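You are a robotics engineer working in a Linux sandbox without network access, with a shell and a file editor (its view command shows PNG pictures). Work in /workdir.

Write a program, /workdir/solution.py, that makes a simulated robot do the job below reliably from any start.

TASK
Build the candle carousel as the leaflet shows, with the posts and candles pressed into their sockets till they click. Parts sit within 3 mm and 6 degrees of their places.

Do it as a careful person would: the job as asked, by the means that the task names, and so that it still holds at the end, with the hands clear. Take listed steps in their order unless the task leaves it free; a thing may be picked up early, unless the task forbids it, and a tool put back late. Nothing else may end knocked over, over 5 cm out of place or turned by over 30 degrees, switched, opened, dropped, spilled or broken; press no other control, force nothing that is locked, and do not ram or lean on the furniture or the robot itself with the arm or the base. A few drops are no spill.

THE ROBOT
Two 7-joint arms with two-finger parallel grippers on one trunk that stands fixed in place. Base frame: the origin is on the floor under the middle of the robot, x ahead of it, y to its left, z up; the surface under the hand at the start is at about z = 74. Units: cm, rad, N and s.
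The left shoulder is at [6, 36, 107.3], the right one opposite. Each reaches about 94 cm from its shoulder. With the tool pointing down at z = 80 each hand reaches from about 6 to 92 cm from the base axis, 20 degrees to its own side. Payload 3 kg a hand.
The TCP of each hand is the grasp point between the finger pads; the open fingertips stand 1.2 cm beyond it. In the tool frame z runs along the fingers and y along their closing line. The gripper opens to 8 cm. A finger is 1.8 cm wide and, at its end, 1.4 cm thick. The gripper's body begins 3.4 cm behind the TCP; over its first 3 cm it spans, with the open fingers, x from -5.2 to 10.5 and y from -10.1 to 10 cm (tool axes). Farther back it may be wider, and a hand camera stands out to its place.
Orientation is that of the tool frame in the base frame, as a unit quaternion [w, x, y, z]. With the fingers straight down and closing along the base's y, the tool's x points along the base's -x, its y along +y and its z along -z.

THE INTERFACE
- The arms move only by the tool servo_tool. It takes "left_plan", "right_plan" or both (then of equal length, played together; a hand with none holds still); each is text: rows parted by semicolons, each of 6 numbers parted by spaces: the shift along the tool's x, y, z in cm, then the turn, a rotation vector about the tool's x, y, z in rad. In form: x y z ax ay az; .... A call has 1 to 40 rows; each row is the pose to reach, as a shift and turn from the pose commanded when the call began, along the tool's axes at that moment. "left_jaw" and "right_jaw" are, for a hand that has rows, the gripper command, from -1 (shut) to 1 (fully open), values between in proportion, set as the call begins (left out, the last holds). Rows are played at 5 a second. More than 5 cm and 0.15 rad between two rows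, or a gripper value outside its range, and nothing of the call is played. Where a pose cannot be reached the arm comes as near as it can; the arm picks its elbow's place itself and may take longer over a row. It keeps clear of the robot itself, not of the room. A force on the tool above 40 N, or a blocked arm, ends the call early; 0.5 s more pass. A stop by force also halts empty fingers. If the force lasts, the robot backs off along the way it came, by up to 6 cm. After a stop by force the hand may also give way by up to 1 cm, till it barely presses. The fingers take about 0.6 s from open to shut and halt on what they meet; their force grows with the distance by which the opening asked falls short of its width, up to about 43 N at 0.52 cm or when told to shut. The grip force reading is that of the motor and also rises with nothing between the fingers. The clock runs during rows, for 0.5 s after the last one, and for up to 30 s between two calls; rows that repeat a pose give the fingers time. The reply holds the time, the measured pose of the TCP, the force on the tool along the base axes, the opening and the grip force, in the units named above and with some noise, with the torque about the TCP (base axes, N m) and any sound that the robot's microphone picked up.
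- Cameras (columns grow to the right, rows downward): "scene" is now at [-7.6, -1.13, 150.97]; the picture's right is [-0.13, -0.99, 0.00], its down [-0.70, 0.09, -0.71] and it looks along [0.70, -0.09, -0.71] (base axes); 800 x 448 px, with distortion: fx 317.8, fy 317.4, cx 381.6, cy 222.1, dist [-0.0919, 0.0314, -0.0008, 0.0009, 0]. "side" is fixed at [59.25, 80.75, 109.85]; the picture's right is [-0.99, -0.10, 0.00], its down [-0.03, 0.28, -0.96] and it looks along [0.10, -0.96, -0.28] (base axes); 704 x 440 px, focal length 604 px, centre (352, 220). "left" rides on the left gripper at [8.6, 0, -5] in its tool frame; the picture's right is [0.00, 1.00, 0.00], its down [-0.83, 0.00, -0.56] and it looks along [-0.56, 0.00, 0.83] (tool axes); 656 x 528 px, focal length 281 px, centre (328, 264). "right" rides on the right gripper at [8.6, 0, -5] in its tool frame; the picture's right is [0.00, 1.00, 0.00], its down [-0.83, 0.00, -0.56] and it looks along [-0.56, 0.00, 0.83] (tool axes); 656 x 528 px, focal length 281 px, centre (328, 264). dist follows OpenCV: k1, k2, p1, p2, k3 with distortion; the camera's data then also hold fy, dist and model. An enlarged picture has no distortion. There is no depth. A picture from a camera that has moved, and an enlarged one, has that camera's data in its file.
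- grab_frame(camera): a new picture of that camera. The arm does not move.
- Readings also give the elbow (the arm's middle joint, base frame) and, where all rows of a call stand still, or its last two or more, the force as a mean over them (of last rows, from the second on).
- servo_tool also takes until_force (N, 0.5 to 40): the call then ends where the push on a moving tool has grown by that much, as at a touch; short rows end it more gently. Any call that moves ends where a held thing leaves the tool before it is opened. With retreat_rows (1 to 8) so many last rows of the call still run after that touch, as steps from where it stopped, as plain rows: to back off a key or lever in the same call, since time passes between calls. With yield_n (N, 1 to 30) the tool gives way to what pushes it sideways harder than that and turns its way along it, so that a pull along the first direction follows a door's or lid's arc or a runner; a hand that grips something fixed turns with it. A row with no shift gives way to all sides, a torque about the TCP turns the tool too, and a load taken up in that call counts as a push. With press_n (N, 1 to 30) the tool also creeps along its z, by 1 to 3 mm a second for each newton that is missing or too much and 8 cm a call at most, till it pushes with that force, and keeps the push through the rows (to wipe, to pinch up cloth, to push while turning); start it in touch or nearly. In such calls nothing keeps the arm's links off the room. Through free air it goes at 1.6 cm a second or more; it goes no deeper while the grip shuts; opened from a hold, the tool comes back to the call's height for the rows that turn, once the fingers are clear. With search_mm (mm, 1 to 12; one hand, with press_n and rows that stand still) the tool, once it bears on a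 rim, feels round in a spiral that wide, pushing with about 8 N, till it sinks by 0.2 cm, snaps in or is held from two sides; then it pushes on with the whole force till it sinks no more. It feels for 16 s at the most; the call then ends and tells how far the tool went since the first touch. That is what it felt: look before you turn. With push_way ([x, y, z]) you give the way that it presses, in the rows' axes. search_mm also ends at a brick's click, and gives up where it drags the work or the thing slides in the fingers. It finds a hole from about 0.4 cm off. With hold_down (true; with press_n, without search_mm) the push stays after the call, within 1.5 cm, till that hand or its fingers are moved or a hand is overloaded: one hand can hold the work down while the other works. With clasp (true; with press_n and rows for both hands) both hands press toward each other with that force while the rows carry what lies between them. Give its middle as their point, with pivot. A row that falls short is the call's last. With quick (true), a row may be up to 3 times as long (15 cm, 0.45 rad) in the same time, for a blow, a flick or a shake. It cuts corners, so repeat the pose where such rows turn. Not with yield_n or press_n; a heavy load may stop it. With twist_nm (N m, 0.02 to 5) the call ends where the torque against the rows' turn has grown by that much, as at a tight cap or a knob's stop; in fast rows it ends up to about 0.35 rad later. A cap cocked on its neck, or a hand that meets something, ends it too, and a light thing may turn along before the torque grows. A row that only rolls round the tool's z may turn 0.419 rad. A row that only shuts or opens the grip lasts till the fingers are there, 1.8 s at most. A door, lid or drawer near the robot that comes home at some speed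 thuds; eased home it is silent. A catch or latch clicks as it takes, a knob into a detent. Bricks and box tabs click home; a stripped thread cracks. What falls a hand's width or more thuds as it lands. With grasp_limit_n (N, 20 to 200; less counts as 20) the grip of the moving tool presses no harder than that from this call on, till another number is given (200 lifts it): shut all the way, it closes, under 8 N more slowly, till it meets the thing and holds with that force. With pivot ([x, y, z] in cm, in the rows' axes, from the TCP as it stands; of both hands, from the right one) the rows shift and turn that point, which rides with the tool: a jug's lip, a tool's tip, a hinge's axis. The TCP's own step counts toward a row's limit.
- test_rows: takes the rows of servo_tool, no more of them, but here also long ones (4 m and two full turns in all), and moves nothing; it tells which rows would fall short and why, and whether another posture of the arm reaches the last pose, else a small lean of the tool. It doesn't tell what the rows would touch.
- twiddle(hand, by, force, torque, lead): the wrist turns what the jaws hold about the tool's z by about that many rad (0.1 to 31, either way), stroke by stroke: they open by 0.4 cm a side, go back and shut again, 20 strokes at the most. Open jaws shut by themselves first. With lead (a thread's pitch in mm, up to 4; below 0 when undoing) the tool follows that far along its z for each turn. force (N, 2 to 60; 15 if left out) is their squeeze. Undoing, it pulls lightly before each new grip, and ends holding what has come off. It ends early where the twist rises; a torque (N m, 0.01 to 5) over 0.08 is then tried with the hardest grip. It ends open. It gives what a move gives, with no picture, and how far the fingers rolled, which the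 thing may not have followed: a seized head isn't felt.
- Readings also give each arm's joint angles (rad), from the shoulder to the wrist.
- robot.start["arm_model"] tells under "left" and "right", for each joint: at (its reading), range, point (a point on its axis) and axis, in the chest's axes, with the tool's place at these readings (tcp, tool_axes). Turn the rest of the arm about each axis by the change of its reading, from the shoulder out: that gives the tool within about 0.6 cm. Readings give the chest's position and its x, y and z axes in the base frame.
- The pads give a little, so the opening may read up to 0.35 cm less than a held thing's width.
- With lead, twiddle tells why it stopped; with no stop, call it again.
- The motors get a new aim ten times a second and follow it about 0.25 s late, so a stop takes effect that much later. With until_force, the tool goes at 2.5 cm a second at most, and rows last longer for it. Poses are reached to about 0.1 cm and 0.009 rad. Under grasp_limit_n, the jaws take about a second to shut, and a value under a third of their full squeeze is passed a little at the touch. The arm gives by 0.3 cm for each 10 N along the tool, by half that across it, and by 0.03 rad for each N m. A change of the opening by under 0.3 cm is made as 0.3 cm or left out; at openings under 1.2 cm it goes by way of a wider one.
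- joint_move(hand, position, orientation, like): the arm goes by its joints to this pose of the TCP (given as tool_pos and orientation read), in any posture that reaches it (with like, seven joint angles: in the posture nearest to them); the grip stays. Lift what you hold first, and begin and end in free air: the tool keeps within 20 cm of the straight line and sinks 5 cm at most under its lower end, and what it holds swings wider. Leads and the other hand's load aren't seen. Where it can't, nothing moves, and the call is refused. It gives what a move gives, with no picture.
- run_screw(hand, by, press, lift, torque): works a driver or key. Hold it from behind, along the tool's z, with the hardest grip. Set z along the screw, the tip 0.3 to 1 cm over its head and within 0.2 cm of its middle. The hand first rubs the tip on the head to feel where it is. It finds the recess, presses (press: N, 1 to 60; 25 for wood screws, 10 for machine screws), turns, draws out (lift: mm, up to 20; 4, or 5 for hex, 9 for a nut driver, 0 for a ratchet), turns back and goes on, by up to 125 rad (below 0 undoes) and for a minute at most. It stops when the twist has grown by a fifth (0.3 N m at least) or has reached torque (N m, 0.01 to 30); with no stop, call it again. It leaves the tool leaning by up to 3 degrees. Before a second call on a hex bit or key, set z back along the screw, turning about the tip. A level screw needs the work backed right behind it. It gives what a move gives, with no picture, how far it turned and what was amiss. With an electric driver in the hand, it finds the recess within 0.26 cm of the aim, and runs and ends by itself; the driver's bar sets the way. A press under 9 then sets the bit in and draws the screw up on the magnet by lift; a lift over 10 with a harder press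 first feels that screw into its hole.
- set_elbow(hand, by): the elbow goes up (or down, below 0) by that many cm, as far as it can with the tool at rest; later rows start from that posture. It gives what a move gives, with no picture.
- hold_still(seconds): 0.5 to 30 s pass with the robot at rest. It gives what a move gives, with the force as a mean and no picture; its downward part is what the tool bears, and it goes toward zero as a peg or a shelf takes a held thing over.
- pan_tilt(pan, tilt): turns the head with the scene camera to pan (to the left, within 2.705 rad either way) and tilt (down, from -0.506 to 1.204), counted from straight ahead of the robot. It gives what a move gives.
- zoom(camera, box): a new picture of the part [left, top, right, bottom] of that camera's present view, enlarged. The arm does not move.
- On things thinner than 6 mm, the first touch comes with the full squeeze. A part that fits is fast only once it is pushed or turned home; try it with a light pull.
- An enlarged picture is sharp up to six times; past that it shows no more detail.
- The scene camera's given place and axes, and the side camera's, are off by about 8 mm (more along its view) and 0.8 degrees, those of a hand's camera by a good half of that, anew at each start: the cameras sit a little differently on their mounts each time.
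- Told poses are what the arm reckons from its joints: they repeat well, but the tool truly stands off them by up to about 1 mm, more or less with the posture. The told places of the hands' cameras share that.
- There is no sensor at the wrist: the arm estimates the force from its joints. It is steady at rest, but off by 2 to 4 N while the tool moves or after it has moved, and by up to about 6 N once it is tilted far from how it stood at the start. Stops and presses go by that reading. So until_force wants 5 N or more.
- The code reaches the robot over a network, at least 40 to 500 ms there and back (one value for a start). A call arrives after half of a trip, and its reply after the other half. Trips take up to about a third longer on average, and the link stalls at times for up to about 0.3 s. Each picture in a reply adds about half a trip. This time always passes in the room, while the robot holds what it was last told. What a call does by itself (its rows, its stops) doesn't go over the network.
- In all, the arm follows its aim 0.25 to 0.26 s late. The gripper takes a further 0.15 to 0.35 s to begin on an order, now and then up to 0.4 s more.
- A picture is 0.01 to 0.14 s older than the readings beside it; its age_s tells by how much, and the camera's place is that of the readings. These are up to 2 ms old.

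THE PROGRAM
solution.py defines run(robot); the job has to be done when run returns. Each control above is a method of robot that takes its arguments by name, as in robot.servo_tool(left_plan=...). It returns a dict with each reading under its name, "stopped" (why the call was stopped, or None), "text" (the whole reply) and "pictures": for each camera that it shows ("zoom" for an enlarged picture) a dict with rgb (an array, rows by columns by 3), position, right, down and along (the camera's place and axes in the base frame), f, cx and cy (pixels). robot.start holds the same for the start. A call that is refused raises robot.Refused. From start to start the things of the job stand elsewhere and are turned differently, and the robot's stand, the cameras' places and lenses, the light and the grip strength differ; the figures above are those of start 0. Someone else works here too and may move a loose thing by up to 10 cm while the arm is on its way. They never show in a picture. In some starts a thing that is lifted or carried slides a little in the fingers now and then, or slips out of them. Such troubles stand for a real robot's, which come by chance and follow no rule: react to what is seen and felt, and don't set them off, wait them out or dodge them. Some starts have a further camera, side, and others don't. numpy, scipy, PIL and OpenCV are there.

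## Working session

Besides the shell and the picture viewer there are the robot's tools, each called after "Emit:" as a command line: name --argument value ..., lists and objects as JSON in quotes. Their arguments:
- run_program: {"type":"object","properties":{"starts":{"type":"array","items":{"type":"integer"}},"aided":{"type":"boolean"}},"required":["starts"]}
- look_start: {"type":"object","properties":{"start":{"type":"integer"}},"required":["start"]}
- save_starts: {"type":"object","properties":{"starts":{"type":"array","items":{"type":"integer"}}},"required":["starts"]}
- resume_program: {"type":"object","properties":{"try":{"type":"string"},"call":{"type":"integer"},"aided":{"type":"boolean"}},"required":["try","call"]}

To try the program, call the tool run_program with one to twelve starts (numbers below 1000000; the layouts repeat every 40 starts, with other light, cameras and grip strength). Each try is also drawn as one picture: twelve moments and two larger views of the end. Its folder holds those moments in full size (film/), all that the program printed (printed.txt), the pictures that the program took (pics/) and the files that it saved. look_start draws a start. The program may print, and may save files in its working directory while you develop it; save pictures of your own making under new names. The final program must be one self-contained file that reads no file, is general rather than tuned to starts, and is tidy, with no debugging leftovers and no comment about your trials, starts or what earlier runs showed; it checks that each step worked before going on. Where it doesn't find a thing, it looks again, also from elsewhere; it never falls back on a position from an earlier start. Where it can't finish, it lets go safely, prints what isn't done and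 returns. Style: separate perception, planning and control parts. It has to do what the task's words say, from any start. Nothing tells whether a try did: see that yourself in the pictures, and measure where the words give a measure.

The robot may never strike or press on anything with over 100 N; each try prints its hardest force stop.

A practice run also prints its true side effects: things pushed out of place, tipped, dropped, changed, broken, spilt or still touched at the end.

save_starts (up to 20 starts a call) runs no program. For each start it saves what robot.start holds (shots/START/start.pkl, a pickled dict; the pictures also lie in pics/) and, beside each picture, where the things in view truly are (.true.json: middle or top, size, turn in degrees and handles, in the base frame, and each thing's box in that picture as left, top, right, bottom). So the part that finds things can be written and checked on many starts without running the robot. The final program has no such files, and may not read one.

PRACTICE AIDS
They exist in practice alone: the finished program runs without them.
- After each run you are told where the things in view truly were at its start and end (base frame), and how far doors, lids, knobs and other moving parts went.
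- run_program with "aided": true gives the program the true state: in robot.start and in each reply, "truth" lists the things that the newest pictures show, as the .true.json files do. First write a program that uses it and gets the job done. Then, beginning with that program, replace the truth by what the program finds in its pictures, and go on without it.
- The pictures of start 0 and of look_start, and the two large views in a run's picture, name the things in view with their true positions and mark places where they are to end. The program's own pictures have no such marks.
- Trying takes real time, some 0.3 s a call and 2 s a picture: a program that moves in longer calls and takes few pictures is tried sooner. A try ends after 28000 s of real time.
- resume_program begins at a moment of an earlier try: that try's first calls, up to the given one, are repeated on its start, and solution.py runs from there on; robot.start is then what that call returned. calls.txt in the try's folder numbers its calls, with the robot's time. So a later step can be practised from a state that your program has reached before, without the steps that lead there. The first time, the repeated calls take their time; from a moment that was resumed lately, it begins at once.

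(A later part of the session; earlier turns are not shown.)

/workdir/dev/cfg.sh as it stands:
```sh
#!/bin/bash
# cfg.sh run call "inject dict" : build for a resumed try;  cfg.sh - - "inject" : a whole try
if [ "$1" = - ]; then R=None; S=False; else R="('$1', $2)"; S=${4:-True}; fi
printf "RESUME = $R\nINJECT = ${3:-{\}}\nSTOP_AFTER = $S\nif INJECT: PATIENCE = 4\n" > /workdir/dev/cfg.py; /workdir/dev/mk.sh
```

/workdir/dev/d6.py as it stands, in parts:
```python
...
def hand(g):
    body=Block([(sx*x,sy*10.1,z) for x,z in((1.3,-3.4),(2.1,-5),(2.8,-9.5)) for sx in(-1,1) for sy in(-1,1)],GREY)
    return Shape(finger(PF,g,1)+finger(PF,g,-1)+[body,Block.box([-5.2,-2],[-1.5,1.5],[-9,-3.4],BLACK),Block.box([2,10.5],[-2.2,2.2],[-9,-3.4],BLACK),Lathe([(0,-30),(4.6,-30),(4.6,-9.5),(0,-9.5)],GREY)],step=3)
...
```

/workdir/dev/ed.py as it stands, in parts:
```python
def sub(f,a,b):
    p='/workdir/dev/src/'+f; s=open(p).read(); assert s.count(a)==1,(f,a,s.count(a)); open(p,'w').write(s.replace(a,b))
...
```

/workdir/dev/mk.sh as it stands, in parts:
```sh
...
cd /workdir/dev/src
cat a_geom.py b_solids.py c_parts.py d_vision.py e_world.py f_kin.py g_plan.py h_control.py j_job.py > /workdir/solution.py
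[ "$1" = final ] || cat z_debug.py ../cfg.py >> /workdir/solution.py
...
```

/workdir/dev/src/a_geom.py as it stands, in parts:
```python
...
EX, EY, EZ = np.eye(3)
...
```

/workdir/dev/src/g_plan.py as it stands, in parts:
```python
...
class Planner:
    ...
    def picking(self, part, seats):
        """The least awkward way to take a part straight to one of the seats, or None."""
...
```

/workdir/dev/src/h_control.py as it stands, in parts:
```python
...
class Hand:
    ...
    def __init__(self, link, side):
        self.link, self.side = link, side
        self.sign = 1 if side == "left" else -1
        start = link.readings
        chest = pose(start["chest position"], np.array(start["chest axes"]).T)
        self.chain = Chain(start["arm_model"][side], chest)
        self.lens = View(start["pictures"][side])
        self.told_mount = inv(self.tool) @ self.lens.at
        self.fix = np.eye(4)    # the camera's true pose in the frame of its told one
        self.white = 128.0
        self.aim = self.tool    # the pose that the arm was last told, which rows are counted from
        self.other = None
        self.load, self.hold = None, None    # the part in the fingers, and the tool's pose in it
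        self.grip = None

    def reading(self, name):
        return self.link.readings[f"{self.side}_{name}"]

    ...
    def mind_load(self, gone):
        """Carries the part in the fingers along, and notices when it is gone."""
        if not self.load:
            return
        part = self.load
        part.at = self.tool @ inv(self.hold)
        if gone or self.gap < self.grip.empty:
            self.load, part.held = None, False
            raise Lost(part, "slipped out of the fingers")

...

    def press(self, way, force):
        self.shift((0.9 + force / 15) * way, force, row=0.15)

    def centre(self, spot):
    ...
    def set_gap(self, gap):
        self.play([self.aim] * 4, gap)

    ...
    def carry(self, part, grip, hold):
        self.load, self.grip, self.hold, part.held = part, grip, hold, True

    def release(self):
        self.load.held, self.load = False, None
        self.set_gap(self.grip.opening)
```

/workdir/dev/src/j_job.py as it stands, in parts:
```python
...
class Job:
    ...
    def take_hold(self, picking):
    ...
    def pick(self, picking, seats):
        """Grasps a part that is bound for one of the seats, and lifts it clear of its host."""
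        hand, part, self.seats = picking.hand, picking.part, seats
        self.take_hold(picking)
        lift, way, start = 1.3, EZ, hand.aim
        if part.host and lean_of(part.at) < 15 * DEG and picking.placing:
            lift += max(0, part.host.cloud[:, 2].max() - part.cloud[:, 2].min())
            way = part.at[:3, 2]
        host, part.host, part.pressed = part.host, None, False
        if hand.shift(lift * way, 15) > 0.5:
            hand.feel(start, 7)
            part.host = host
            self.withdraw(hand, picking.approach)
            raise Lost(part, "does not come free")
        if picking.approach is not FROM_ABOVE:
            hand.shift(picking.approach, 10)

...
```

```bash
cd /workdir/dev; cat src/e_world.py; cat src/z_debug.py
```

```text
SEEN, WELL_SEEN, CLEARLY_SEEN = 0.55, 0.82, 0.88    # shares of a thing's outline that are found


class Part(Thing):
    """One part of the kit. Its host is the rack or the part that it sits in, if any."""

    def __init__(self, kind, at, host=None):
        super().__init__(kind.shape, at)
        self.kind, self.host = kind, host
        self.seat, self.held = None, False
        self.pressed, self.clicked = False, False
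        self.slot = at if host else None    # where it sat in its rack

    @property
    def stands_free(self):
        """Whether it stands upright on the bare table."""
        return not self.host and not self.held and lean_of(self.at) < 2 * DEG


class Seat:
    """A place in the carousel. Its guides are the things that a part is lined up with."""

    def __init__(self, kind, host, local):
        self.kind, self.host, self.local = kind, host, local
        self.guides = [host] if isinstance(host, Part) else []

    @property
    def at(self):
        return self.host.at @ self.local

    def nearest(self, at):
        """Of the poses that fill the seat equally well, the one nearest to this pose."""
        yaw = yaw_of(inv(self.at) @ at)
        spare = wrap(yaw, self.kind.period) if self.kind.period else 0.0
        return self.at @ flat(0, 0, 0, yaw - spare)

    def error(self, at):
        """How far a part at this pose is off to the side, too high, leaning and turned."""
        offset = inv(self.nearest(at)) @ at
        return math.hypot(*offset[:2, 3]), offset[2, 3], lean_of(offset), yaw_of(offset)

    def holds(self, at):
        side, height, lean, turn = self.error(at)
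        return max(side, abs(height)) < 0.27 and max(lean, abs(turn)) < 5 * DEG

    def is_entered(self, at):
        """Whether a part at this pose only needs pushing home."""
        side, height, lean, turn = self.error(at)
        return (side < 0.45 and -0.5 < height < self.kind.entry - 0.2
                and max(lean, abs(turn)) < 9 * DEG)


class TenonSeat(Seat):
    """The crossbar's place, on the shoulders of the two posts."""

    def __init__(self, posts):
        super().__init__(CROSSBAR, posts[0], None)
        self.guides = posts

    @property
    def at(self):
        a, b = (post.point(0, 0, SHOULDER + 1.2) for post in self.guides)
        return flat(*((a + b) / 2 - 1.2 * EZ), math.atan2(*(b - a)[1::-1]))


class SpindleSeat(Seat):
    """The spindle's place, in the turntable's hub and through the crossbar's middle hole."""

    def __init__(self, turntable, crossbar):
        super().__init__(SPINDLE, turntable, flat(0, 0, SPINDLE_FOOT))
        self.guides = [crossbar]

    @property
    def at(self):
        foot, crossbar = (self.host.at @ self.local)[:3, 3], self.guides[0]
        upright = flat(*foot, yaw_of(crossbar.at))
        return turned(upright, swing(EZ, crossbar.point(0, 0, 1.2) - foot), foot)


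def leaflet(world):
    """The seats of the carousel, step by step as the leaflet has them."""
    base, turntable, crossbar, spindle = (world.of_kind(kind)[0]
                                          for kind in (BASE, TURNTABLE, CROSSBAR, SPINDLE))
    return [[Seat(TURNTABLE, base, flat(0, 0, PIN_COLLAR))],
            [Seat(TREE, turntable, flat(*at, 0.7)) for at in TREE_PLACES],
            [Seat(POST, base, flat(*at, SOCKET_FLOOR)) for at in POST_PLACES],
            [Seat(CANDLE, base, flat(*at, SOCKET_FLOOR)) for at in CANDLE_PLACES],
            [TenonSeat(world.of_kind(POST))],
            [SpindleSeat(turntable, crossbar)],
            [Seat(VANE, spindle, place) for place in VANE_PLACES]]


class World:
    """Where the racks and the parts are, as far as the pictures have shown."""

    def __init__(self):
        self.racks, self.parts = [], []
        self.stages = []    # the leaflet's steps, each a list of seats

    def of_kind(self, kind):
        return [part for part in self.parts if part.kind is kind]

    def things(self, *left_out):
        return [thing for thing in self.racks + self.parts if thing not in left_out]

    def open_stages(self):
        """The free seats of each step of the leaflet that is not done."""
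        taken = [part.seat for part in self.parts]
        stages = ([seat for seat in stage if seat not in taken] for stage in self.stages)
        return [seats for seats in stages if seats]

    def spares(self, kind):
        """The parts of a kind that are not built in, in the order in which they are best taken:
        stray ones first, and of the vanes the hardest to reach while all seats are still free."""
        far_first = -1 if kind is VANE else 1
        return sorted((part for part in self.of_kind(kind) if not part.seat),
                      key=lambda part: (part.host in self.racks, far_first * part.middle[0]))

    def homes(self, part):
        """The poses at which a lost part may still sit, or may have dropped into a hole."""
        holes = [part.slot] * (part.slot is not None)
        holes += [seat.nearest(part.at) for seats in self.open_stages()[:1] for seat in seats
                  if seat.kind is part.kind]
        return [part.at] * bool(part.host) + [at for at in holes
                                              if math.dist(at[:2, 3], part.at[:2, 3]) < 3]

    def bare_places(self):
        """Places on the table, one cm apart, that no known thing stands on."""
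        places = grid(*WORK_AREA, 1.0)
        feet = [[0, 0, 0], *(point for thing in self.things() for point in thing.cloud
                             if point[2] < TABLE + 0.5)]
        return places[cKDTree(feet).query(places + TABLE * EZ)[0] > 0.9]

    def family(self, thing):
        """The thing and all that it carries."""
        return [thing, *(member for part in self.parts if part.host is thing
                         for member in self.family(part))]

    def move(self, thing, at):
        change = at @ inv(thing.at)
        for member in self.family(thing):
            member.at = change @ member.at

    def freedom(self, thing, sigmas, frame=None):
        frame = thing.at if frame is None else frame
        return Freedom(sigmas, *((member, frame) for member in self.family(thing)))

    def on_table(self, thing, shift=0.4, turn=0.05):
        return self.freedom(thing, (shift, shift, 0.04, 0, 0, turn), pose(thing.middle))

    def fit(self, views, things, freedoms, reach=0.4):
        """Fits the things to the views; returns for each how much of its outline was found.

        The first view is the one whose arm will act, so the others yield to it."""
        views = [copy.copy(view) for view in views]
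        slack = [Freedom([0.12 if i else 0.04] * 3 + [0.002 if i else 0.001] * 3, (view, view.at))
                 for i, view in enumerate(views)]
        searches = fit_edges(views, things, freedoms + slack, self.things(), reach)
        return [support([s for s in searches if s.thing is thing]) for thing in things]

    def shows(self, views, part):
        """Whether the views bear out a part's pose, as far as other things do not hide it."""
        searches = [EdgeSearch(view, part, self.things(), 0) for view in views]
        searches = [search for search in searches if search.count > 20]
        return not searches or max(search.support() for search in searches) > 0.4

    def anchor(self, views, *left_out):
        """Corrects the poses of views from afar by the large things that they show."""
        large = [thing for thing in self.racks + self.of_kind(BASE) if thing not in left_out]
        slack = [Freedom([0.15] * 3 + [0.004] * 3, (view, view.at)) for view in views]
        fit_edges(views, large, slack, self.things(*left_out))
        return views

    def fit_at_seat(self, views, part, freedom, seat):
        """Fits a part together with its seat's guides; tells how well the worst of them is seen."""
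        base = self.of_kind(BASE)[0]
        freedoms = [freedom, self.on_table(base, 0.15, 0.005)]
        freedoms += [self.freedom(guide, (0.05, 0.05, 0.06, 0.008, 0.008, 0.05))
                     for guide in seat.guides if guide is not base]
        # The vanes that sit in the hub show how it is turned when they hide its holes.
        marks = [vane for vane in self.of_kind(VANE) if vane.host in seat.guides and vane != part]
        found = self.fit(views, [part, *seat.guides, *marks], freedoms)
        return min(found[:1 + len(seat.guides)])

    def fit_loose(self, views, part):
        """Fits a part that lies on the table, even if it has been nudged by a cm or two."""
        found = self.fit(views, [part], [self.on_table(part)])[0]
        if found < 0.8:
            first = part.at
            turn = 0.3 if part.kind.folds or not part.stands_free else 0.0
            self.move(part, confirm(views, part.kind.things, first, 0.35, 2.4, turn)[1])
            self.fit(views, [part], [self.on_table(part)])
            again = self.fit(views, [part], [self.on_table(part)])[0]
            if again > found + 0.03:
                return again
            self.move(part, first)
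        return found

    def fit_best(self, views, part, starts, freedom):
        """Fits a part from each of these poses and keeps the best fit, the first if in doubt."""
        fits = []
        for at in starts:
            self.move(part, at)
            self.fit(views, [part], [freedom()], 0.6)
            if part.kind is SPINDLE:
                find_holes(views, part)
            fits.append((self.fit(views, [part], [freedom()])[0], part.at))
        found, at = max(fits, key=lambda fit: fit[0] + 0.025 * (fit is fits[0]))
        self.move(part, at)
        return found

    def fit_along(self, views, part, starts, freedom):
        """Like fit_best; then tries a poor fit farther along the part, which its sides allow."""
        found, kind = self.fit_best(views, part, starts, freedom), part.kind
        if found < CLEARLY_SEEN:
            either_way = kind.twin is END_OVER_END and not part.held
            starts = [at @ pose(step * kind.long_axis)
                      for at in ([part.at, kind.double(part.at)] if either_way else [part.at])
                      for step in (0, -0.7, 0.7, -1.4, 1.4, -2.1, 2.1)]
            found = self.fit_best(views, part, starts, freedom)
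        return found

    def fit_closely(self, views, part, starts=None):
        """Fits a part that may be a little off in any way."""
        return self.fit_along(views, part, starts or [part.at],
                              lambda: self.freedom(part, [0.3] * 3 + [0.1] * 3, pose(part.middle)))

    def fit_anywhere(self, views, part):
        """Fits a part that is near its pose but may lie or lean in any way."""
        kind, others = part.kind, self.things(*self.family(part))
        score, at = climb([without(view, others) for view in views], kind, part.at, others)
        starts = [part.at, at] if score > 0.25 else [part.at]
        if kind.twin is not None:
            starts += [kind.double(start) for start in starts]
        found = self.fit_closely(views, part, starts)
        if kind is CROSSBAR and part.at[2, 2] < 0:
            part.at = kind.double(kind.double(part.at))
        return found

    def fit_resting(self, views, part):
        """Fits a part that is about at its place, whichever way it has come to rest."""
        kind, others, guess = part.kind, self.things(*self.family(part)), part.at
        bare = [without(view, others) for view in views]
        place = part.point(*kind.shape.centre) * (1, 1, 0)
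        starts = []
        for rest, period in kind.rests:
            poses = [shifted(at, place) for at in all_round(kind.shape, rest, period, 1)]
            at = best_match(bare, kind.things, poses, lattice([EX, EY], 2.4, 0.4), 0.5, others)[1]
            either_way = kind.twin is END_OVER_END and lean_of(at) > 1
            starts += [at, kind.double(at)] if either_way else [at]
        found = self.fit_best(views, part, starts, lambda: self.on_table(part, 0.4, 0.1))
        if found < WELL_SEEN and kind is not BASE:
            on_table, part.at = part.at, guess
            anywhere = self.fit_anywhere(views, part)
            if anywhere > found + 0.05:
                return anywhere
            part.at = on_table
        return found

    def fit_in_place(self, views, part):
        """Fits a part that sits in or on something, within its play."""
        if part.kind is SPINDLE and lean_of(part.at) < 10 * DEG:
            find_holes(views, part)
        frame = pose(part.point(*part.kind.grips[0].point))
        play = self.freedom(part, (0.2, 0.2, 0.06, 0.02, 0.02, 0.05), frame)
        return self.fit(views, [part], [play])[0]

    def fit_held(self, views, part, tool):
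        """Fits a part in the fingers, even if it has slid or turned between them."""
        def freedom():
            return Freedom((0.3, 0.06, 0.3, 0.012, 0.05, 0.05), (part, tool))

        def swung(at, degrees):
            return turned(at, degrees * DEG * tool[:3, 1], tool[:3, 3])

        before = at = part.at
        found = self.fit_best(views, part, [before], freedom)
        if found > CLEARLY_SEEN:
            return found
        others = self.things(part)
        bare = [without(view, others) for view in views]
        for most, turn, span, step in ((72, 8, 3, 0.5), (4, 2, 0.6, 0.2)):
            poses = [swung(at, degrees) for degrees in range(-most, most + 1, turn)]
            at = best_match(bare, part.kind.things, poses, lattice(tool[:3, :3].T[::2], span, step),
                            max(step, 0.3), others)[1]
        slid = [swung(shifted(before, -drop * EZ), degrees) for drop in (0, 0.7, 1.4, 2.1)
                for degrees in (0, -10, 10, -20, 20)]
        return self.fit_along(views, part, [part.at, at, *slid[1:]], freedom)

    def lodge(self, part):
        """Works out from a part's pose what it sits in or lies on."""
        part.host = part.seat = None
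        for seat in itertools.chain(*self.open_stages()):
            ready = all(guide.seat or guide.kind is BASE for guide in seat.guides)
            if (seat.kind is part.kind and ready and seat.holds(part.at)
                    and part.clicked == part.kind.clicks):
                part.host, part.seat = seat.host, seat
                return
        cloud = part.cloud
        lowest = cloud[cloud[:, 2].argmin()]
        if lowest[2] > TABLE + 0.45:
            part.host = min(self.things(*self.family(part)),
                            key=lambda thing: cdist([lowest], thing.cloud).min())
        elif lean_of(part.at) < 5 * DEG:
            x, y, _ = part.at[:3, 3]
            self.move(part, flat(x, y, TABLE, yaw_of(part.at)))


def support(searches):
    searches = [search for search in searches if search.count]
    counts = [search.outline.sum() for search in searches]
    return float(np.dot([search.support() for search in searches], counts)) / max(sum(counts), 1)


def read_table(views_by_hand):
    """Finds the kit in pictures taken from several sides; the first of each hand's pictures is an
    overview. Returns the world, each hand's camera correction, and the names of missing things."""
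    world, missing = World(), []
    views = [view for some_views in views_by_hand for view in some_views]
    mounts = [Freedom([0.4] * 3 + [0.01] * 3, *((view, view.at) for view in some_views))
              for some_views in views_by_hand]
    freedoms = mounts + [Freedom([0.04] * 3 + [0.001] * 3, (view, view.at)) for view in views]

    def find(model, period, turns, count, margin):
        bare = world.bare_places()
        places = [at @ flat(0, 0, 0, turn) for lead, *_ in views_by_hand
                  for at in scan(lead, model.shape, flat(0, 0, TABLE), period, bare, count + 2)
                  for turn in turns]
        matches = apart([confirm(views, model.things, at, margin) for at in places], count, 3)
        missing.extend([model.name] * (count - len(matches)))
        return [at for _, at in matches]

    def find_loose(kind, count, margin):
        for at in find(kind, kind.period, [0], count, margin):
            world.parts.append(Part(kind, at))
            freedoms.append(world.on_table(world.parts[-1], 1.0, 0.1))

    def adjust(reach):
        loose = [part for part in world.parts if not part.host]
        fit_edges(views, loose + world.racks, freedoms, world.parts, reach)

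    find_loose(BASE, 1, 0.6)
    adjust(1.5)
    for rack in RACKS:
        for at in find(rack, math.pi, rack.turns, 1, 0.4):
            block = Thing(rack.shape, at)
            world.racks.append(block)
            world.parts += [Part(kind, at @ slot, block) for kind, slot in rack.slots]
            freedoms.append(world.on_table(block))
    adjust(0.8)
    for kind, count in ((CROSSBAR, 1), (TURNTABLE, 1), (TREE, 2)):
        find_loose(kind, count, 0.4)
    adjust(0.8)
    for part in world.parts:
        if support([EdgeSearch(view, part, world.things(), 0)
                    for view in best_views(views, part)]) < 0.4:
            missing.append(part.kind.name)
    if not missing:
        world.stages = leaflet(world)
    return world, [mount.total for mount in mounts], missing


def likely_places(world, views, part):
    """The poses at which the views may show a lost part, standing or lying, the likeliest first."""
    kind, others = part.kind, world.things(*world.family(part))
    views = [without(view, others) for view in views]
    shifts = grid((-2, 2), (-2, 2), 0.5)
    if kind is not BASE:
        shifts = np.vstack([shifts + height * EZ for height in (0, 1, 2, 3, 4)])
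    matches = [best_match(views, kind.things, [at], shifts, 0.5, others)
               for view, (rest, period) in itertools.product(views, kind.rests)
               for at in scan(view, kind.shape, rest, period, grid(*WORK_AREA, 1.0), 4)]
    return [at for score, at in apart(matches, 4, 1.5) if score > 0.15]


def find_holes(views, spindle):
    """Turns the spindle so that its square holes lie on the dark spots of its hub."""
    turns = np.arange(-30, 30, 2) * DEG
    spots = np.array([[apply(spindle.at @ flat(0, 0, 0, turn), place[:3, 3])
                       for place in VANE_PLACES] for turn in turns])
    dark = np.zeros(len(turns))
    for view in views:
        pixels = view.project(spots)[0]
        hidden = ~view.shows(pixels)
        for blocker in (spindle, *view.blockers):
            above = spots.reshape(-1, 3) + 0.1 * spindle.at[:3, 2]
            hidden |= blocker.hides(above, view.eye).reshape(hidden.shape)
        if not hidden.all():
            light = view.sample(pixels).mean(2)
            dark += np.where(hidden, 0, ramp(-light / np.median(light[~hidden]), -0.8, -0.3)).sum(1)
    if dark.max() > 1:
        turn = turns[sum(np.roll(dark, step) for step in range(-2, 3)).argmax()]
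        spindle.at = spindle.at @ flat(0, 0, 0, turn)




# ---- development hooks
import pickle as _pk, time as _tm, traceback as _tb
np.set_printoptions(suppress=True, precision=2, linewidth=200)
_LOG = open('log.txt', 'w'); _N = [0]; _T0 = _tm.time()
def _log(*a):
    print(*a, file=_LOG, flush=True)
_print = print
def print(*a, **k):
    _print(*([_N[0]] if 'file' not in k else []), *a, **k)
    if 'file' not in k: _print('##', *a, file=_LOG, flush=True)
_vi = View.__init__
def _vinit(s, picture, *a, **k):
    _vi(s, picture, *a, **k); s.picture = picture
View.__init__ = _vinit
_call = Link.call
_TRUTH = {}
def _lcall(s, name, **a):
    import sys
    r = _call(s, name, **a); _N[0] += 1
    f = sys._getframe(1); st = []
    while f is not None and len(st) < 9:
        if f.f_code.co_name not in ('play', 'shift', '_lcall', 'run', 'build', 'advance', 'glide', 'follow', 'picture', '_glide', '_glide1', '_pick1', '_pick', '_take', '_jadv', '_jlo', '_hce', '_jcs', 'feel', '<listcomp>', '<module>') and f.f_globals is globals(): st.append(f.f_code.co_name)
        f = f.f_back
    side = 'left' if 'left_plan' in a else 'right' if 'right_plan' in a else a.get('camera', a.get('hand'))
    line = f"{_N[0]} t={r.get('t')} {name[:5]} {side} {'<'.join(st[:3])}"
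    if name not in ('zoom', 'grab_frame') and side in ('left', 'right'):
        line += f" n={a.get(side + '_plan', '').count(';') + 1} {({k: (round(v, 2) if isinstance(v, float) else v) for k, v in a.items() if 'plan' not in k}) or ''} p={r[side + '_tool_pos']} F={r[side + '_ft_force']} gap={r[side + '_finger_gap']} q={np.round(r[side + '_joint angles'], 1)}"
    ex = [l for l in r['text'].split('\n') if l.strip() and 'joints allow' not in l and 'stops so far' not in l and not l.startswith(('t:', 'left_', 'right_', 'chest', 'head', 'truth'))]
    if name not in ('zoom', 'grab_frame') and (ex or r['stopped']): line += f"\n      TEXT {ex} STOP {r['stopped']}"
    if r.get('truth'): _TRUTH['t'] = r['truth']
    _log(line)
    return r
Link.call = _lcall
def _name(t):
    return t.kind.name if hasattr(t, 'kind') else 'rack'
def _draw(v, things, blockers, label):
    im = np.clip(v.rgb, 0, 255).astype(np.uint8)[..., ::-1].copy()
    for t in things:
        e, o = visible_edges(v, t, [*things, *blockers], most=700)
        for (x, y), k in zip(v.project(e.point)[0], o): cv2.circle(im, (int(x * 16), int(y * 16)), 12, (255, 255, 0) if k else (255, 0, 0), -1, cv2.LINE_AA, 4)
    cv2.putText(im, label, (4, 14), 0, .5, (0, 255, 255), 1)
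    return im
_fit = World.fit
def _wfit(s, views, things, freedoms, *a, **k):
    import sys
    who = sys._getframe(1).f_code.co_name; who = sys._getframe(2).f_code.co_name if who.startswith('fit_') else who; al = s.things()
    _pk.dump(dict(who=who, views=[dict(picture=v.picture, at=v.at, white=np.median((v.picture['rgb'][::9, ::9] + 1e-6) / (v.rgb[::9, ::9] + 1e-6) * 128, axis=(0, 1)), hands=[b.at for b in v.blockers], gaps=[float(b.shape.solids[-2].bounds[0, 1] * 2) for b in v.blockers]) for v in views],
                  world=[(_name(t), t.at, al.index(t.host) if getattr(t, 'host', None) in al else None) for t in al], things=[al.index(t) for t in things if t in al], truth=_TRUTH.get('t')), open(f'fit_{_N[0]:03d}.pkl', 'wb'))
    r = _fit(s, views, things, freedoms, *a, **k)
    _log('   FIT', who, [(_name(t), round(float(x), 2), np.round(t.middle, 2).tolist(), round(yaw_of(t.at) / DEG, 1), round(lean_of(t.at) / DEG, 1)) for t, x in zip(things, r)], 'moves', [np.r_[f.value[:3], f.value[3:] / DEG] for f in freedoms])
    for t in things:
        c = [x for x in _TRUTH.get('t', []) if _name(t) in x['name'] and 'centre' in x]
        if c:
            x = min(c, key=lambda x: math.dist(x['centre'], t.middle)); _log('      TRUE', _name(t), x['centre'], x['yaw'], x['tilt'], x['foot_top_z'])
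    cv2.imwrite(f'fit_{_N[0]:03d}.jpg', np.hstack([_draw(v, things, al, f'{_N[0]} {who} {np.round(r, 2)}') for v in views]), [1, 88])
    return r
World.fit = _wfit
def _off(hand, seat):
    return np.r_[(hand.load.at[:3, 3] - seat.at[:3, 3])[:2], seat.error(hand.load.at)[1:] * np.array([1, 1 / DEG, 1 / DEG])]
_lo = Job.lower
def _jlo(s, hand, seat, *a):
    o = _off(hand, seat); r = _lo(s, hand, seat, *a); _log('   LOWER', seat.kind.name, o, _off(hand, seat)); return r
Job.lower = _jlo
_ce = Hand.centre
def _hce(s, spot):
    o = (s.load.at[:3, 3] - spot)[:2]; n = _N[0]; _ce(s, spot); _log('   CENTRE', s.load.kind.name, o, _N[0] - n, (s.load.at[:3, 3] - spot)[:2])
Hand.centre = _hce
_cs = Job.check_seated
def _jcs(s, hand, part):
    seat = part.seat
    try: return _cs(s, hand, part)
    finally: _log('   SEATED', part.kind.name, np.round(seat.error(part.at), 2), part.clicked)
Job.check_seated = _jcs
_run = run
def run(robot):
    try:
        _run(robot)
    except Exception:
        print(' | '.join(l.strip() for l in _tb.format_exc().split('\n') if l.strip() and '~' not in l and '^' not in l)[-420:])
    print('calls', _N[0], 'real', round(_tm.time() - _T0), 'cpu', round(_tm.process_time()))

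# ---- state for resuming, and injected troubles
def _state(j):
    w = j.world; al = w.things(); seats = [s for st in w.stages for s in st]
    return dict(things=[(_name(t), t.at, al.index(t.host) if getattr(t, 'host', None) in al else None,
                         seats.index(t.seat) if getattr(t, 'seat', None) else None, getattr(t, 'clicked', 0), getattr(t, 'slot', None),
                         [r.shape for r in RACKS].index(t.shape) if t in w.racks else None) for t in al],
                hands=[(h.fix, h.white, h.aim) for h in j.hands], doubted=[al.index(p) for p in j.doubted], wary=j.wary)
def _restore(j, d, over):
    w = j.world; K = {k.name: k for k in (BASE, TURNTABLE, TREE, POST, CANDLE, CROSSBAR, SPINDLE, VANE)}; al = []
    for name, at, host, seat, clicked, slot, rack in d['things']:
        t = Thing(RACKS[rack].shape, at) if name == 'rack' else Part(K[name], at); al.append(t); (w.racks if name == 'rack' else w.parts).append(t)
    w.stages = leaflet(w); seats = [s for st in w.stages for s in st]
    for t, (name, at, host, seat, clicked, slot, rack) in zip(al, d['things']):
        if name != 'rack': t.host, t.seat, t.clicked, t.slot = None if host is None else al[host], None if seat is None else seats[seat], clicked, slot
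    for h, (h.fix, h.white, h.aim) in ((h, x) for h, x in zip(j.hands, d['hands'])): pass
    j.doubted, j.wary = [al[i] for i in d['doubted']], d['wary']
    j.overviews = {h: View(p, h.fix, h.white) for p, h in zip(over, j.hands)}
_adv = Job.advance
def _jadv(s):
    if s.world.parts and not any(h.load for h in s.hands):
        _pk.dump(_state(s), open(f'state_{_N[0]:03d}.pkl', 'wb')); _log('   STATE', _N[0])
        if not hasattr(s, '_o'): s._o = 1; _pk.dump([v.picture for v in s.overviews.values()], open('over.pkl', 'wb'))
        if STOP_AFTER and s.setbacks > 4: return False
        if STOP_AFTER and _DONE and not s.doubted and all(p.seat for p in _DONE) and not INJECT: return False
    try: return _adv(s)
    except (ValueError, cv2.error):
        print(' | '.join(l.strip() for l in _tb.format_exc().split('\n') if l.strip() and '~' not in l and '^' not in l)[-420:]); raise
Job.advance = _jadv
_ji = Job.__init__
def _jinit(s, robot):
    if not RESUME:
        _pk.dump(robot.start, open('start.pkl', 'wb')); return _ji(s, robot)
    d = f'/workdir/runs/{RESUME[0]}/'
    class R: start = _pk.load(open(d + 'start.pkl', 'rb'))
    _pk.dump(R.start, open('start.pkl', 'wb'))
    _ji(s, R); link = s.hands[0].link; link.robot = robot; _N[0] = RESUME[1]
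    link.readings = robot.start if 'left_tool_pos' in robot.start else robot.hold_still(seconds=0.5)
    _N[0] += 'left_tool_pos' not in robot.start
    _restore(s, _pk.load(open(d + f'state_{RESUME[1]:03d}.pkl', 'rb')), _pk.load(open(d + 'over.pkl', 'rb')))
Job.__init__ = _jinit
_DONE = []; _RNG = np.random.default_rng()
_gl = Hand.glide
def _glide(s, leg, gap=None):
    k = s.load and s.load.kind.name
    if k in INJECT and INJECT[k][0] == 'drop' and np.linalg.norm(leg.shift[:2]) > 4:
        share = INJECT.pop(k)[1]; share = _RNG.uniform(0.05, 0.95) if share is None else share
        part = s.load; _DONE.append(part); _gl(s, Leg(leg.start, leg.at(share))); s.load = None
        s.set_gap(s.grip.width + 1.6); s.set_gap(0); s.load = part
        print('INJECT drop', k, np.round(part.middle, 1), 'gap', s.gap); s.mind_load(True)
    return _gl(s, leg, gap)
Hand.glide = _glide
_th = Job.take_hold
def _take(s, p):
    k = p.part.kind.name
    if k in INJECT and INJECT[k][0] == 'slide':
        _, along, angle = INJECT.pop(k); usual = p.hold; _DONE.append(p.part)
        p.hold = shifted(usual, along * EZ) @ pose(rotation=rot(angle * DEG * EY)); give = p.grip.give; p.grip.give = 2
        _th(s, p); p.grip.give = give; print('INJECT slide', k, along, angle)
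        p.hand.hold = p.hold = usual
        return
    _th(s, p)
Job.take_hold = _take
_pk0 = Job.pick
def _pick(s, p, seats):
    _pk0(s, p, seats); k = p.part.kind.name; h = p.hand
    if k in INJECT and INJECT[k][0] == 'early' and seats[0].guides and _RNG.random() < INJECT[k][1]:
        INJECT.pop(k); a = _RNG.uniform(0, 6.28); r = _RNG.uniform(0.5, 2.0); part = p.part; _DONE.append(part)
        h.shift(_RNG.uniform(0.3, 5) * EZ, 15, 1.0); h.shift(r * np.array([math.cos(a), math.sin(a), 0]), 10)
        h.load = None; h.set_gap(h.grip.width + 1.0); h.set_gap(0); h.load = part
        print('INJECT drop', k, np.round(part.middle, 1), 'gap', h.gap); h.mind_load(True)
Job.pick = _pick

_pk1 = Job.pick
def _pick1(s, p, seats):
    h = p.hand; h._drop = None; k = p.part.kind.name
    prob = INJECT.get('any', {}).get(k, 0)
    if _RNG.random() < prob and seats[0].guides and not getattr(p.part, '_dropped', 0) and not any(getattr(q, '_dropped', 0) and not q.seat for q in s.world.parts):
        h._drop = (p.part, _RNG.uniform(*INJECT.get('when', (0, 1))))
    h._t0 = None
    _pk1(s, p, seats)
    h._t0 = h.tool[:3, 3]; h._goal = p.placing.tool[:3, 3] if p.placing else h._t0
Job.pick = _pick1
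_gl1 = Hand.glide
def _glide1(s, leg, gap=None):
    d = getattr(s, '_drop', None)
    if d and s.load is d[0] and s._t0 is not None:
        u = d[1]; level = np.linalg.norm(leg.shift[:2]) > 4
        share = u / .25 if u < .25 and not level else (u - .25) / .65 if .25 <= u < .9 and level else None
        if u >= .9 and level: _gl1(s, leg, gap); leg = Leg(s.tool, shifted(s.tool, -0.1 * EZ)); share = 0.5
        if share is not None:
            s._drop = None; part = s.load; part._dropped = 1
            n = leg.steps(3.0, 0.093); sh = np.arange(1, n + 1) / n; P = [leg.at(x * x * (3 - 2 * x)) for x in sh]; i = int(share * n)
            if i: s.play(P[:i])
            s.load = None; s.play((P[i:] + [P[-1]] * 4)[:4], s.grip.width + 1.4); s.set_gap(0); s.load = part
            s.load.at = s.tool @ inv(s.hold); print('INJECT drop', part.kind.name, np.round(part.middle, 1), 'gap', s.gap); s.mind_load(True)
    return _gl1(s, leg, gap)
Hand.glide = _glide1
```

```bash
cd /workdir/runs; ls | tr '\n' ' '; echo; for d in 0[12]*; do if [ -f $d/printed.txt ] && ! grep -q INJECT $d/printed.txt; then x=$(grep -E "slipped|shifted|moved|not where|could not|does not|not seen|not found" $d/printed.txt | cut -c1-60 | tr '\n' ';'); [ -n "$x" ] && echo "$d: ${x:0:260}"; fi; done
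```

```text
001_start0 003_start0 004_start0 005_start0 006_start0 006_start1 006_start2 006_start3 006_start4 006_start5 007_start0 008_start0 009_start0 010_start0 010_start1 011_start0 011_start1 012_start0 013_start0 013_start1 014_start10 014_start2 014_start3 014_start4 014_start5 014_start6 014_start8 014_start9 015_start10 015_start11 016_start12 016_start13 016_start14 016_start15 016_start16 016_start17 017_start13 018_start13 019_start13 020_start13 021_start13 022_start13 023_start12 023_start18 023_start19 023_start46 023_start6 023_start7 024_start47 024_start48 024_start49 024_start50 025_start51 025_start52 025_start53 025_start54 025_start55 025_start6 026_start40 026_start41 026_start42 026_start43 026_start44 026_start45 026_start53 026_start56 026_start57 026_start58 026_start59 026_start86 027_start80 027_start81 027_start82 027_start83 027_start84 027_start85 027_start87 027_start88 027_start97 027_start99 028_start80 029_start80 030_start80 
010_start0: the post or its place is not seen;
010_start1: the turntable is not where it was;not found: base;not found: base;not found: base;not found: base;not found: base;not found: base;not found: base;not found: base;not found: base;not found: base;not found: base;not found: base;
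011_start0: the spindle or its place is not seen;the spindle or its place is not seen;the spindle or its place is not seen;the spindle or its place is not seen;the spindle or its place is not seen;the spindle or its place is not seen;the spindle or its place is not seen;t
013_start0: the vane does not sit right;
014_start10: 452 the vane does not come free;454 the vane slipped out of the fingers;485 not found: vane;515 not found: vane;545 not found: vane;575 not found: vane;605 not found: vane;635 not found: vane;665 not found: vane;695 not found: vane;725 not found: vane;748 the 
014_start6: 106 the tree slipped out of the fingers;126 not found: tree;146 not found: tree;164 not found: tree;184 not found: tree;204 not found: tree;224 not found: tree;244 not found: tree;266 not found: tree;286 not found: tree;306 not found: tree;328 not found: tree;
015_start10: 34 the crossbar could not be taken;352 the vane could not be taken;366 the vane could not be taken;
016_start12: 199 the candle does not sit right;217 the base is not where it was;227 not found: base;237 not found: base;247 not found: base;257 not found: base;267 not found: base;277 not found: base;287 not found: base;
016_start14: 79 the tree is not where it was;
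016_start16: 111 the tree is not where it was;
022_start13: 363 the vane has shifted in the fingers;369 the vane is not seen well in the fingers;378 the vane is not seen well in the fingers;387 the vane is not seen well in the fingers;396 the vane is not seen well in the fingers;405 the vane is not seen well in the fin
023_start12: 502 the vane does not go in;
023_start6: 78 the tree is not where it was;175 the post slipped out of the fingers;515 the vane has shifted in the fingers;546 the vane has shifted in the fingers;
023_start7: 60 the turntable could not be taken;526 the vane does not go in;
025_start51: the tree is not where it was;
025_start55: the turntable could not be taken;
026_start40: 318 the crossbar slipped out of the fingers;
026_start43: 65 the turntable has shifted in the fingers;186 the post has shifted in the fingers;
026_start53: 106 the tree is not where it was;
026_start58: 56 the turntable is not where it was;74 the turntable has shifted in the fingers;159 the post has shifted in the fingers;331 the crossbar slipped out of the fingers;
026_start86: 508 the vane does not go in;519 the vane has shifted in the fingers;
027_start80: 38 the crossbar slipped out of the fingers;55 not found: crossbar;71 not found: crossbar;87 not found: crossbar;103 not found: crossbar;
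```

```bash
cd /workdir/dev; cat ed.py; cat br.sh; cat st.sh; cat t3.py
```

```text
def sub(f,a,b):
    p='/workdir/dev/src/'+f; s=open(p).read(); assert s.count(a)==1,(f,a,s.count(a)); open(p,'w').write(s.replace(a,b))
def between(f,a,z,b):
    """replace from a up to (not including) z"""
    p='/workdir/dev/src/'+f; s=open(p).read(); assert s.count(a)==1,(f,a,s.count(a)); i=s.index(a); j=s.index(z,i+1); open(p,'w').write(s[:i]+b+s[j:])
#!/bin/bash
# br.sh run from to : a brief log between two calls (of a run of fits only the best is shown)
python3 - "$@" <<'P'
import sys,re,os
run,a,b=sys.argv[1],int(sys.argv[2]),int(sys.argv[3]); n=0; best=None; W=int(os.environ.get('W',150))
L=open(f'/workdir/runs/{run}/log.txt').read().split('\n')
for i,l in enumerate(L+['0 t=']):
    m=re.match(r'(\d+) t=',l)
    if 'TRUE' in l or 'STATE' in l: continue
    if 'FIT' in l:
        if a<=n<=b and 'FIT take_stock' not in l and 'check_base' not in l:
            s=float(re.search(r"', ([\d.]+)",l).group(1)); t=re.sub(r' moves .*','',l).strip()+(' |'+re.sub(r' \[[\d., ]+\]$','',L[i+1].strip()[4:]) if 'TRUE' in L[i+1] else '')
            if not best or s>=best[0]: best=(s,t)
        continue
    if best: print('  ',re.sub(r"[(),'\[\]]",'',best[1])[:W]); best=None
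    if m: n=int(m.group(1))
    if a<=n<=b and 'zoom' not in l and 'grab_' not in l:
        for x,y in ((r'the force on the tool changed.*','…'),(r' q=.*',''),(r' t=[0-9.]+',''),('servo ',''),(r'\{[^}]*\} ',''),('^ +',' '),(r' n=\d+ +',' '),(r' F=\[.*?\]','' if not os.environ.get('F') else r'\g<0>'),(', ',' ')): l=re.sub(x,y,l)
        print(l[:W])
P
#!/bin/bash
# the saved states of a run, each with the kind that is taken next
awk '/STATE/{s=$2} /FIT refresh/{if(s!=""){gsub(/[^a-z]/,"",$3); printf "%s:%s ",s,$3; s=""}}' /workdir/runs/$1/log.txt; echo
"""Plans the next fetch from a saved state, with the kinematic stand-in."""
exec(open('/workdir/dev/fake.py').read().split("if __name__")[0])
src=open('/workdir/dev/src/z_debug.py').read(); exec(src[src.index('def _restore'):src.index('_adv = ')])
def resume(run,n):
    r=Fake(13); j=Dry(r); _restore(j,pickle.load(open(f'/workdir/runs/{run}/state_{n:03d}.pkl','rb')),[]); j.overviews={0:Bare()}; j.worst=(0,''); j.doubted=[]; j.wary=False
    for h in j.hands: h.aim=h.tool; h.glide(Leg(h.tool,station(h,*LOOKOUTS[0])),OPEN)
    return j
if __name__=='__main__':
    VERB=True; j=resume(sys.argv[1],int(sys.argv[2]))
    for i in range(int(sys.argv[3])): j.advance()
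```

```bash
cd /workdir/dev; python3 - <<'E'
from ed import *
sub('h_control.py','''        self.grip = None

    def reading''','''        self.grip = None
        self.least_gap = 0.0    # a reading below this means that the part is lost

    def reading''')
sub('h_control.py','if gone or self.gap < self.grip.empty:','if gone or self.gap < self.least_gap:')
sub('h_control.py','''        self.load, self.grip, self.hold, part.held = part, grip, hold, True
''','''        self.load, self.grip, self.hold, part.held = part, grip, hold, True
        self.least_gap = grip.empty

    def ease(self):
        """Asks the shut fingers for little less than the part's width. They hold it as before,
        but do not squeeze it out and throw it if it begins to slip."""
        self.least_gap = self.gap - 0.22
        self.set_gap(self.gap - 0.35)
''')
sub('h_control.py','''    def press(self, way, force):
''','''    def press(self, way, force):
        self.set_gap(0)
''')
sub('j_job.py','''        self.take_hold(picking)
        lift, way, start = 1.3, EZ, hand.aim
''','''        self.take_hold(picking)
        if picking.placing:
            hand.ease()
        lift, way, start = 1.3, EZ, hand.aim
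''')
E
./cfg.sh - -
```

```text
2784 /workdir/solution.py
```

Emit:
run_program --starts '[80,98]' --aided true

```text
start 80: the program ran to its end; ended at 213 s after 87 calls; force stops 0; side effects: none; picture: runs/031_start80/film.png
truly, at the start (base frame, cm): carousel base middle [76.7, -5.1, 75.8], turned -97.0 degrees; carousel turntable middle [64.8, 21.4, 75.5], turned -77.0 degrees; wooden fir tree middle [76.9, 24.6, 77.1], turned 103.0 degrees; wooden fir tree middle [78.5, 19.4, 77.1], turned 95.0 degrees; carousel crossbar middle [58.4, -1.9, 74.6], turned -90.0 degrees; fan spindle middle [89.1, 12.4, 84.3], turned -90.0 degrees; fan vane middle [64.0, -38.1, 77.7], turned -90.0 degrees; fan vane middle [68.4, -28.8, 77.7], turned 90.0 degrees; fan vane middle [72.8, -38.1, 77.7], turned -90.0 degrees; fan vane middle [77.2, -28.8, 77.7], turned 90.0 degrees; fan vane middle [81.6, -38.1, 77.7], turned -90.0 degrees; fan vane middle [86.0, -28.8, 77.7], turned 90.0 degrees; carousel post middle [89.0, 24.7, 82.4], turned 90.0 degrees; carousel post middle [89.0, 19.3, 82.4], turned 90.0 degrees; small taper candle middle [70.2, 32.0, 78.3], turned 90.0 degrees; small taper candle middle [75.7, 32.0, 78.3], turned 90.0 degrees
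truly, at the end (base frame, cm): carousel base middle [76.7, -5.1, 75.8], turned -97.0 degrees; carousel turntable middle [64.8, 21.4, 75.5], turned -77.0 degrees; wooden fir tree middle [76.9, 24.6, 77.1], turned 103.0 degrees; wooden fir tree middle [78.5, 19.4, 77.1], turned 95.0 degrees; carousel crossbar middle [55.3, -46.0, 74.6], turned -180.0 degrees; fan spindle middle [89.1, 12.4, 84.3], turned -90.0 degrees; fan vane middle [64.0, -38.1, 77.7], turned -90.0 degrees; fan vane middle [68.4, -28.8, 77.7], turned 90.0 degrees; fan vane middle [72.8, -38.1, 77.7], turned -90.0 degrees; fan vane middle [77.2, -28.8, 77.7], turned 90.0 degrees; fan vane middle [81.6, -38.1, 77.7], turned -90.0 degrees; fan vane middle [86.0, -28.8, 77.7], turned 90.0 degrees; carousel post middle [89.0, 24.7, 82.4], turned 90.0 degrees; carousel post middle [89.0, 19.3, 82.4], turned 90.0 degrees; small taper candle middle [70.2, 32.0, 78.3], turned 90.0 degrees; small taper candle middle [75.7, 32.0, 78.3], turned 90.0 degrees
32 the crossbar is not where it was
47 there is no room to put the crossbar down
52 there is no room to put the crossbar down
57 there is no room to put the crossbar down
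62 there is no room to put the crossbar down
67 there is no room to put the crossbar down
72 there is no room to put the crossbar down
77 there is no room to put the crossbar down
82 there is no room to put the crossbar down
87 Not done: 1 x turntable, 2 x tree, 2 x post, 4 x candle, 1 x crossbar, 1 x spindle, 6 x vane
87 calls 87 real 97 cpu 24

start 98: the program ran to its end; ended at 1078 s after 553 calls; force stops 0; side effects: none; picture: runs/031_start98/film.png
truly, at the start (base frame, cm): carousel base middle [77.9, -8.6, 75.8], turned -89.0 degrees; carousel turntable middle [64.2, 21.3, 75.5], turned -77.0 degrees; wooden fir tree middle [82.6, 26.8, 77.1], turned 90.0 degrees; wooden fir tree middle [82.3, 18.5, 77.1], turned 107.0 degrees; carousel crossbar middle [60.9, -14.4, 74.6], turned -109.0 degrees; fan spindle middle [89.1, 12.4, 84.3], turned -90.0 degrees; fan vane middle [64.0, -38.1, 77.7], turned -90.0 degrees; fan vane middle [68.4, -28.8, 77.7], turned 90.0 degrees; fan vane middle [72.8, -38.1, 77.7], turned -90.0 degrees; fan vane middle [77.2, -28.8, 77.7], turned 90.0 degrees; fan vane middle [81.6, -38.1, 77.7], turned -90.0 degrees; fan vane middle [86.0, -28.8, 77.7], turned 90.0 degrees; carousel post middle [89.0, 24.7, 82.4], turned 90.0 degrees; carousel post middle [89.0, 19.3, 82.4], turned 90.0 degrees; small taper candle middle [70.2, 32.0, 78.3], turned 90.0 degrees; small taper candle middle [75.7, 32.0, 78.3], turned 90.0 degrees
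truly, at the end (base frame, cm): carousel base middle [65.9, -1.3, 75.8], turned -43.0 degrees; carousel turntable middle [65.9, -1.2, 78.0], turned -44.0 degrees; wooden fir tree middle [68.4, 1.4, 80.3], turned -15.0 degrees; wooden fir tree middle [63.3, -3.9, 80.3], turned -1.0 degrees; carousel crossbar middle [66.0, -1.3, 90.1], turned 137.0 degrees; fan spindle middle [66.0, -1.3, 87.4], turned -105.0 degrees; fan vane middle [64.3, -8.0, 94.9], turned -105.0 degrees; fan vane middle [59.5, -3.2, 95.0], turned -165.0 degrees; fan vane middle [70.9, -6.2, 94.9], turned -45.0 degrees; fan vane middle [61.2, 3.4, 95.0], turned 135.0 degrees; fan vane middle [67.8, 5.2, 95.0], turned 75.0 degrees; fan vane middle [72.6, 0.4, 94.9], turned 15.0 degrees; carousel post middle [71.4, -6.5, 83.6], turned 92.0 degrees; carousel post middle [60.4, 3.9, 83.6], turned 137.0 degrees; small taper candle middle [57.2, -3.2, 79.5], turned 92.0 degrees; small taper candle middle [67.3, 7.4, 79.5], turned 3.0 degrees
385 the vane has shifted in the fingers
553 The carousel is built.
553 calls 553 real 494 cpu 64
```

```bash
cd /workdir/dev; W=170 ./br.sh 031_start80 28 60; echo; W=170 ./br.sh 031_start98 372 400
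```

```text
28 right go<survey p=[59.02 -8.02 101.98] gap=8.0
30 right go<survey p=[60.05 -46.05 103.94] gap=8.0
31 left travel<take_hold<pick p=[58.46 -1.79 81.37] gap=3.71
   FIT refresh crossbar 0.4 59.5 0.23 74.63 89.2 0.0 | crossbar 59.6 6.1 74.6 -91.0 0
## the crossbar is not where it was
33 left travel<take_stock p=[63.07 17.98 105.97] gap=8.0
34 right travel<take_stock p=[62.98 -17.96 106.03] gap=8.0
   FIT fit_along crossbar 0.9 59.6 6.15 74.72 89.3 5.8 | crossbar 59.6 6.1 74.6 -91.0 0
39 left rest<travel<take_hold p=[60.08 46.05 103.98] gap=8.0
40 right travel<take_hold<pick p=[59.59 10.72 81.37] gap=3.84
   FIT refresh crossbar 0.97 59.57 6.24 74.71 89.1 5.8 | crossbar 59.6 6.1 74.6 -91.0 0
42 right take_hold<pick<fetch p=[59.64 10.69 80.35] gap=3.84
43 right take_hold<pick<fetch p=[59.62 10.81 75.41] gap=3.84
44 right set_gap<grasp<take_hold p=[59.63 10.79 75.42] gap=2.14
45 right pick<fetch<bring_base p=[59.63 10.76 76.7] gap=2.14
46 right rest<rest_both<forward p=[59.59 10.82 104.03] gap=2.14
47 right rest<rest_both<forward p=[60.0 -46.03 104.03] gap=2.14
## there is no room to put the crossbar down
48 right back_off<take_stock p=[59.99 -46.02 109.03] gap=2.14
49 right rest<back_off<take_stock p=[60.04 -45.99 104.05] gap=2.14
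50 left travel<take_stock p=[63.01 17.95 106.02] gap=8.0
52 left rest<rest_both<forward p=[60.08 46.07 103.98] gap=8.0
## there is no room to put the crossbar down
53 right back_off<take_stock p=[59.98 -46.01 109.06] gap=2.14
54 right rest<back_off<take_stock p=[60.01 -45.99 104.01] gap=2.14
55 left travel<take_stock p=[63.0 17.98 106.04] gap=8.0
57 left rest<rest_both<forward p=[60.02 46.04 104.03] gap=8.0
## there is no room to put the crossbar down
58 right back_off<take_stock p=[59.96 -45.97 109.01] gap=2.14
59 right rest<back_off<take_stock p=[60.02 -46.02 104.02] gap=2.14
60 left travel<take_stock p=[63.0 17.97 106.01] gap=8.0

   FIT check_seated spindle 0.94 65.92 -1.22 87.49 77.2 0.9 crossbar 0.94 65.92 -1.21 90.14 -43.0 0.4 | spindle 66.0 -1.3 87.4 -103.0 1
 SEATED spindle [0.08 0.08 0.01 0.  ] False
373 left watch<attend<fetch p=[73.66 22.41 108.06] gap=8.0
374 right travel<take_hold<pick p=[86.09 -31.66 85.09] gap=2.44
   FIT refresh vane 0.89 86.09 -28.85 77.66 89.9 3.8 | vane 86.0 -28.8 77.7 90.0 4
376 right take_hold<pick<fetch p=[86.14 -31.65 84.18] gap=2.44
377 right take_hold<pick<fetch p=[86.13 -31.66 79.09] gap=2.44
378 right set_gap<grasp<take_hold p=[86.02 -31.67 79.11] gap=0.91
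379 right set_gap<ease<pick p=[86.02 -31.66 79.11] gap=0.94
380 right pick<fetch p=[86.07 -31.53 81.46] gap=0.94
382 right travel<deliver<forward p=[86.07 -31.43 100.42] gap=0.93
383 right travel<deliver<forward p=[69.75 -0.22 100.3] gap=0.93
   FIT fit_along vane 0.93 72.42 0.66 98.56 17.6 9.1 | vane 72.4 0.6 98.5 18.0 9
## the vane has shifted in the fingers
386 left rest<rest_both<attend p=[60.05 46.07 104.09] gap=8.0
387 right rest<rest_both<attend p=[69.73 -0.24 103.89] gap=0.93
388 right rest<rest_both<attend p=[60.04 -46.01 104.08] gap=0.93
389 left watch<attend<deliver p=[73.74 22.29 107.96] gap=8.0
391 right travel<deliver<forward p=[69.65 -0.26 103.97] gap=0.93
392 right travel<deliver<forward p=[69.64 -0.34 100.34] gap=0.93
   FIT fit_held vane 0.91 72.54 0.59 99.02 16.8 1.0 | vane 72.5 0.6 98.9 17.0 1
395 right line_up<deliver<forward p=[69.62 -0.35 98.33] gap=0.93
   FIT line_up vane 0.9 72.57 0.57 96.97 16.9 1.1 spindle 0.9 65.99 -1.29 87.49 77.2 0.8 | vane 72.5 0.6 97.0 17.0 1
398 right line_up<deliver<forward p=[69.64 -0.24 98.37] gap=0.93
399 right deliver<forward p=[69.64 -0.3 98.01] gap=0.93
 CENTRE vane [-0.   -0.02] 0 [-0.   -0.02]
400 right lower<<genexpr><insert p=[69.72 -0.25 96.51] gap=0.93
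 TEXT ["stopped in row 14 (right hand): …
 LOWER vane [ 0.01 -0.03  1.51  0.4  -0.02] [ 0.09  0.02  0.01  0.4  -0.02]
```

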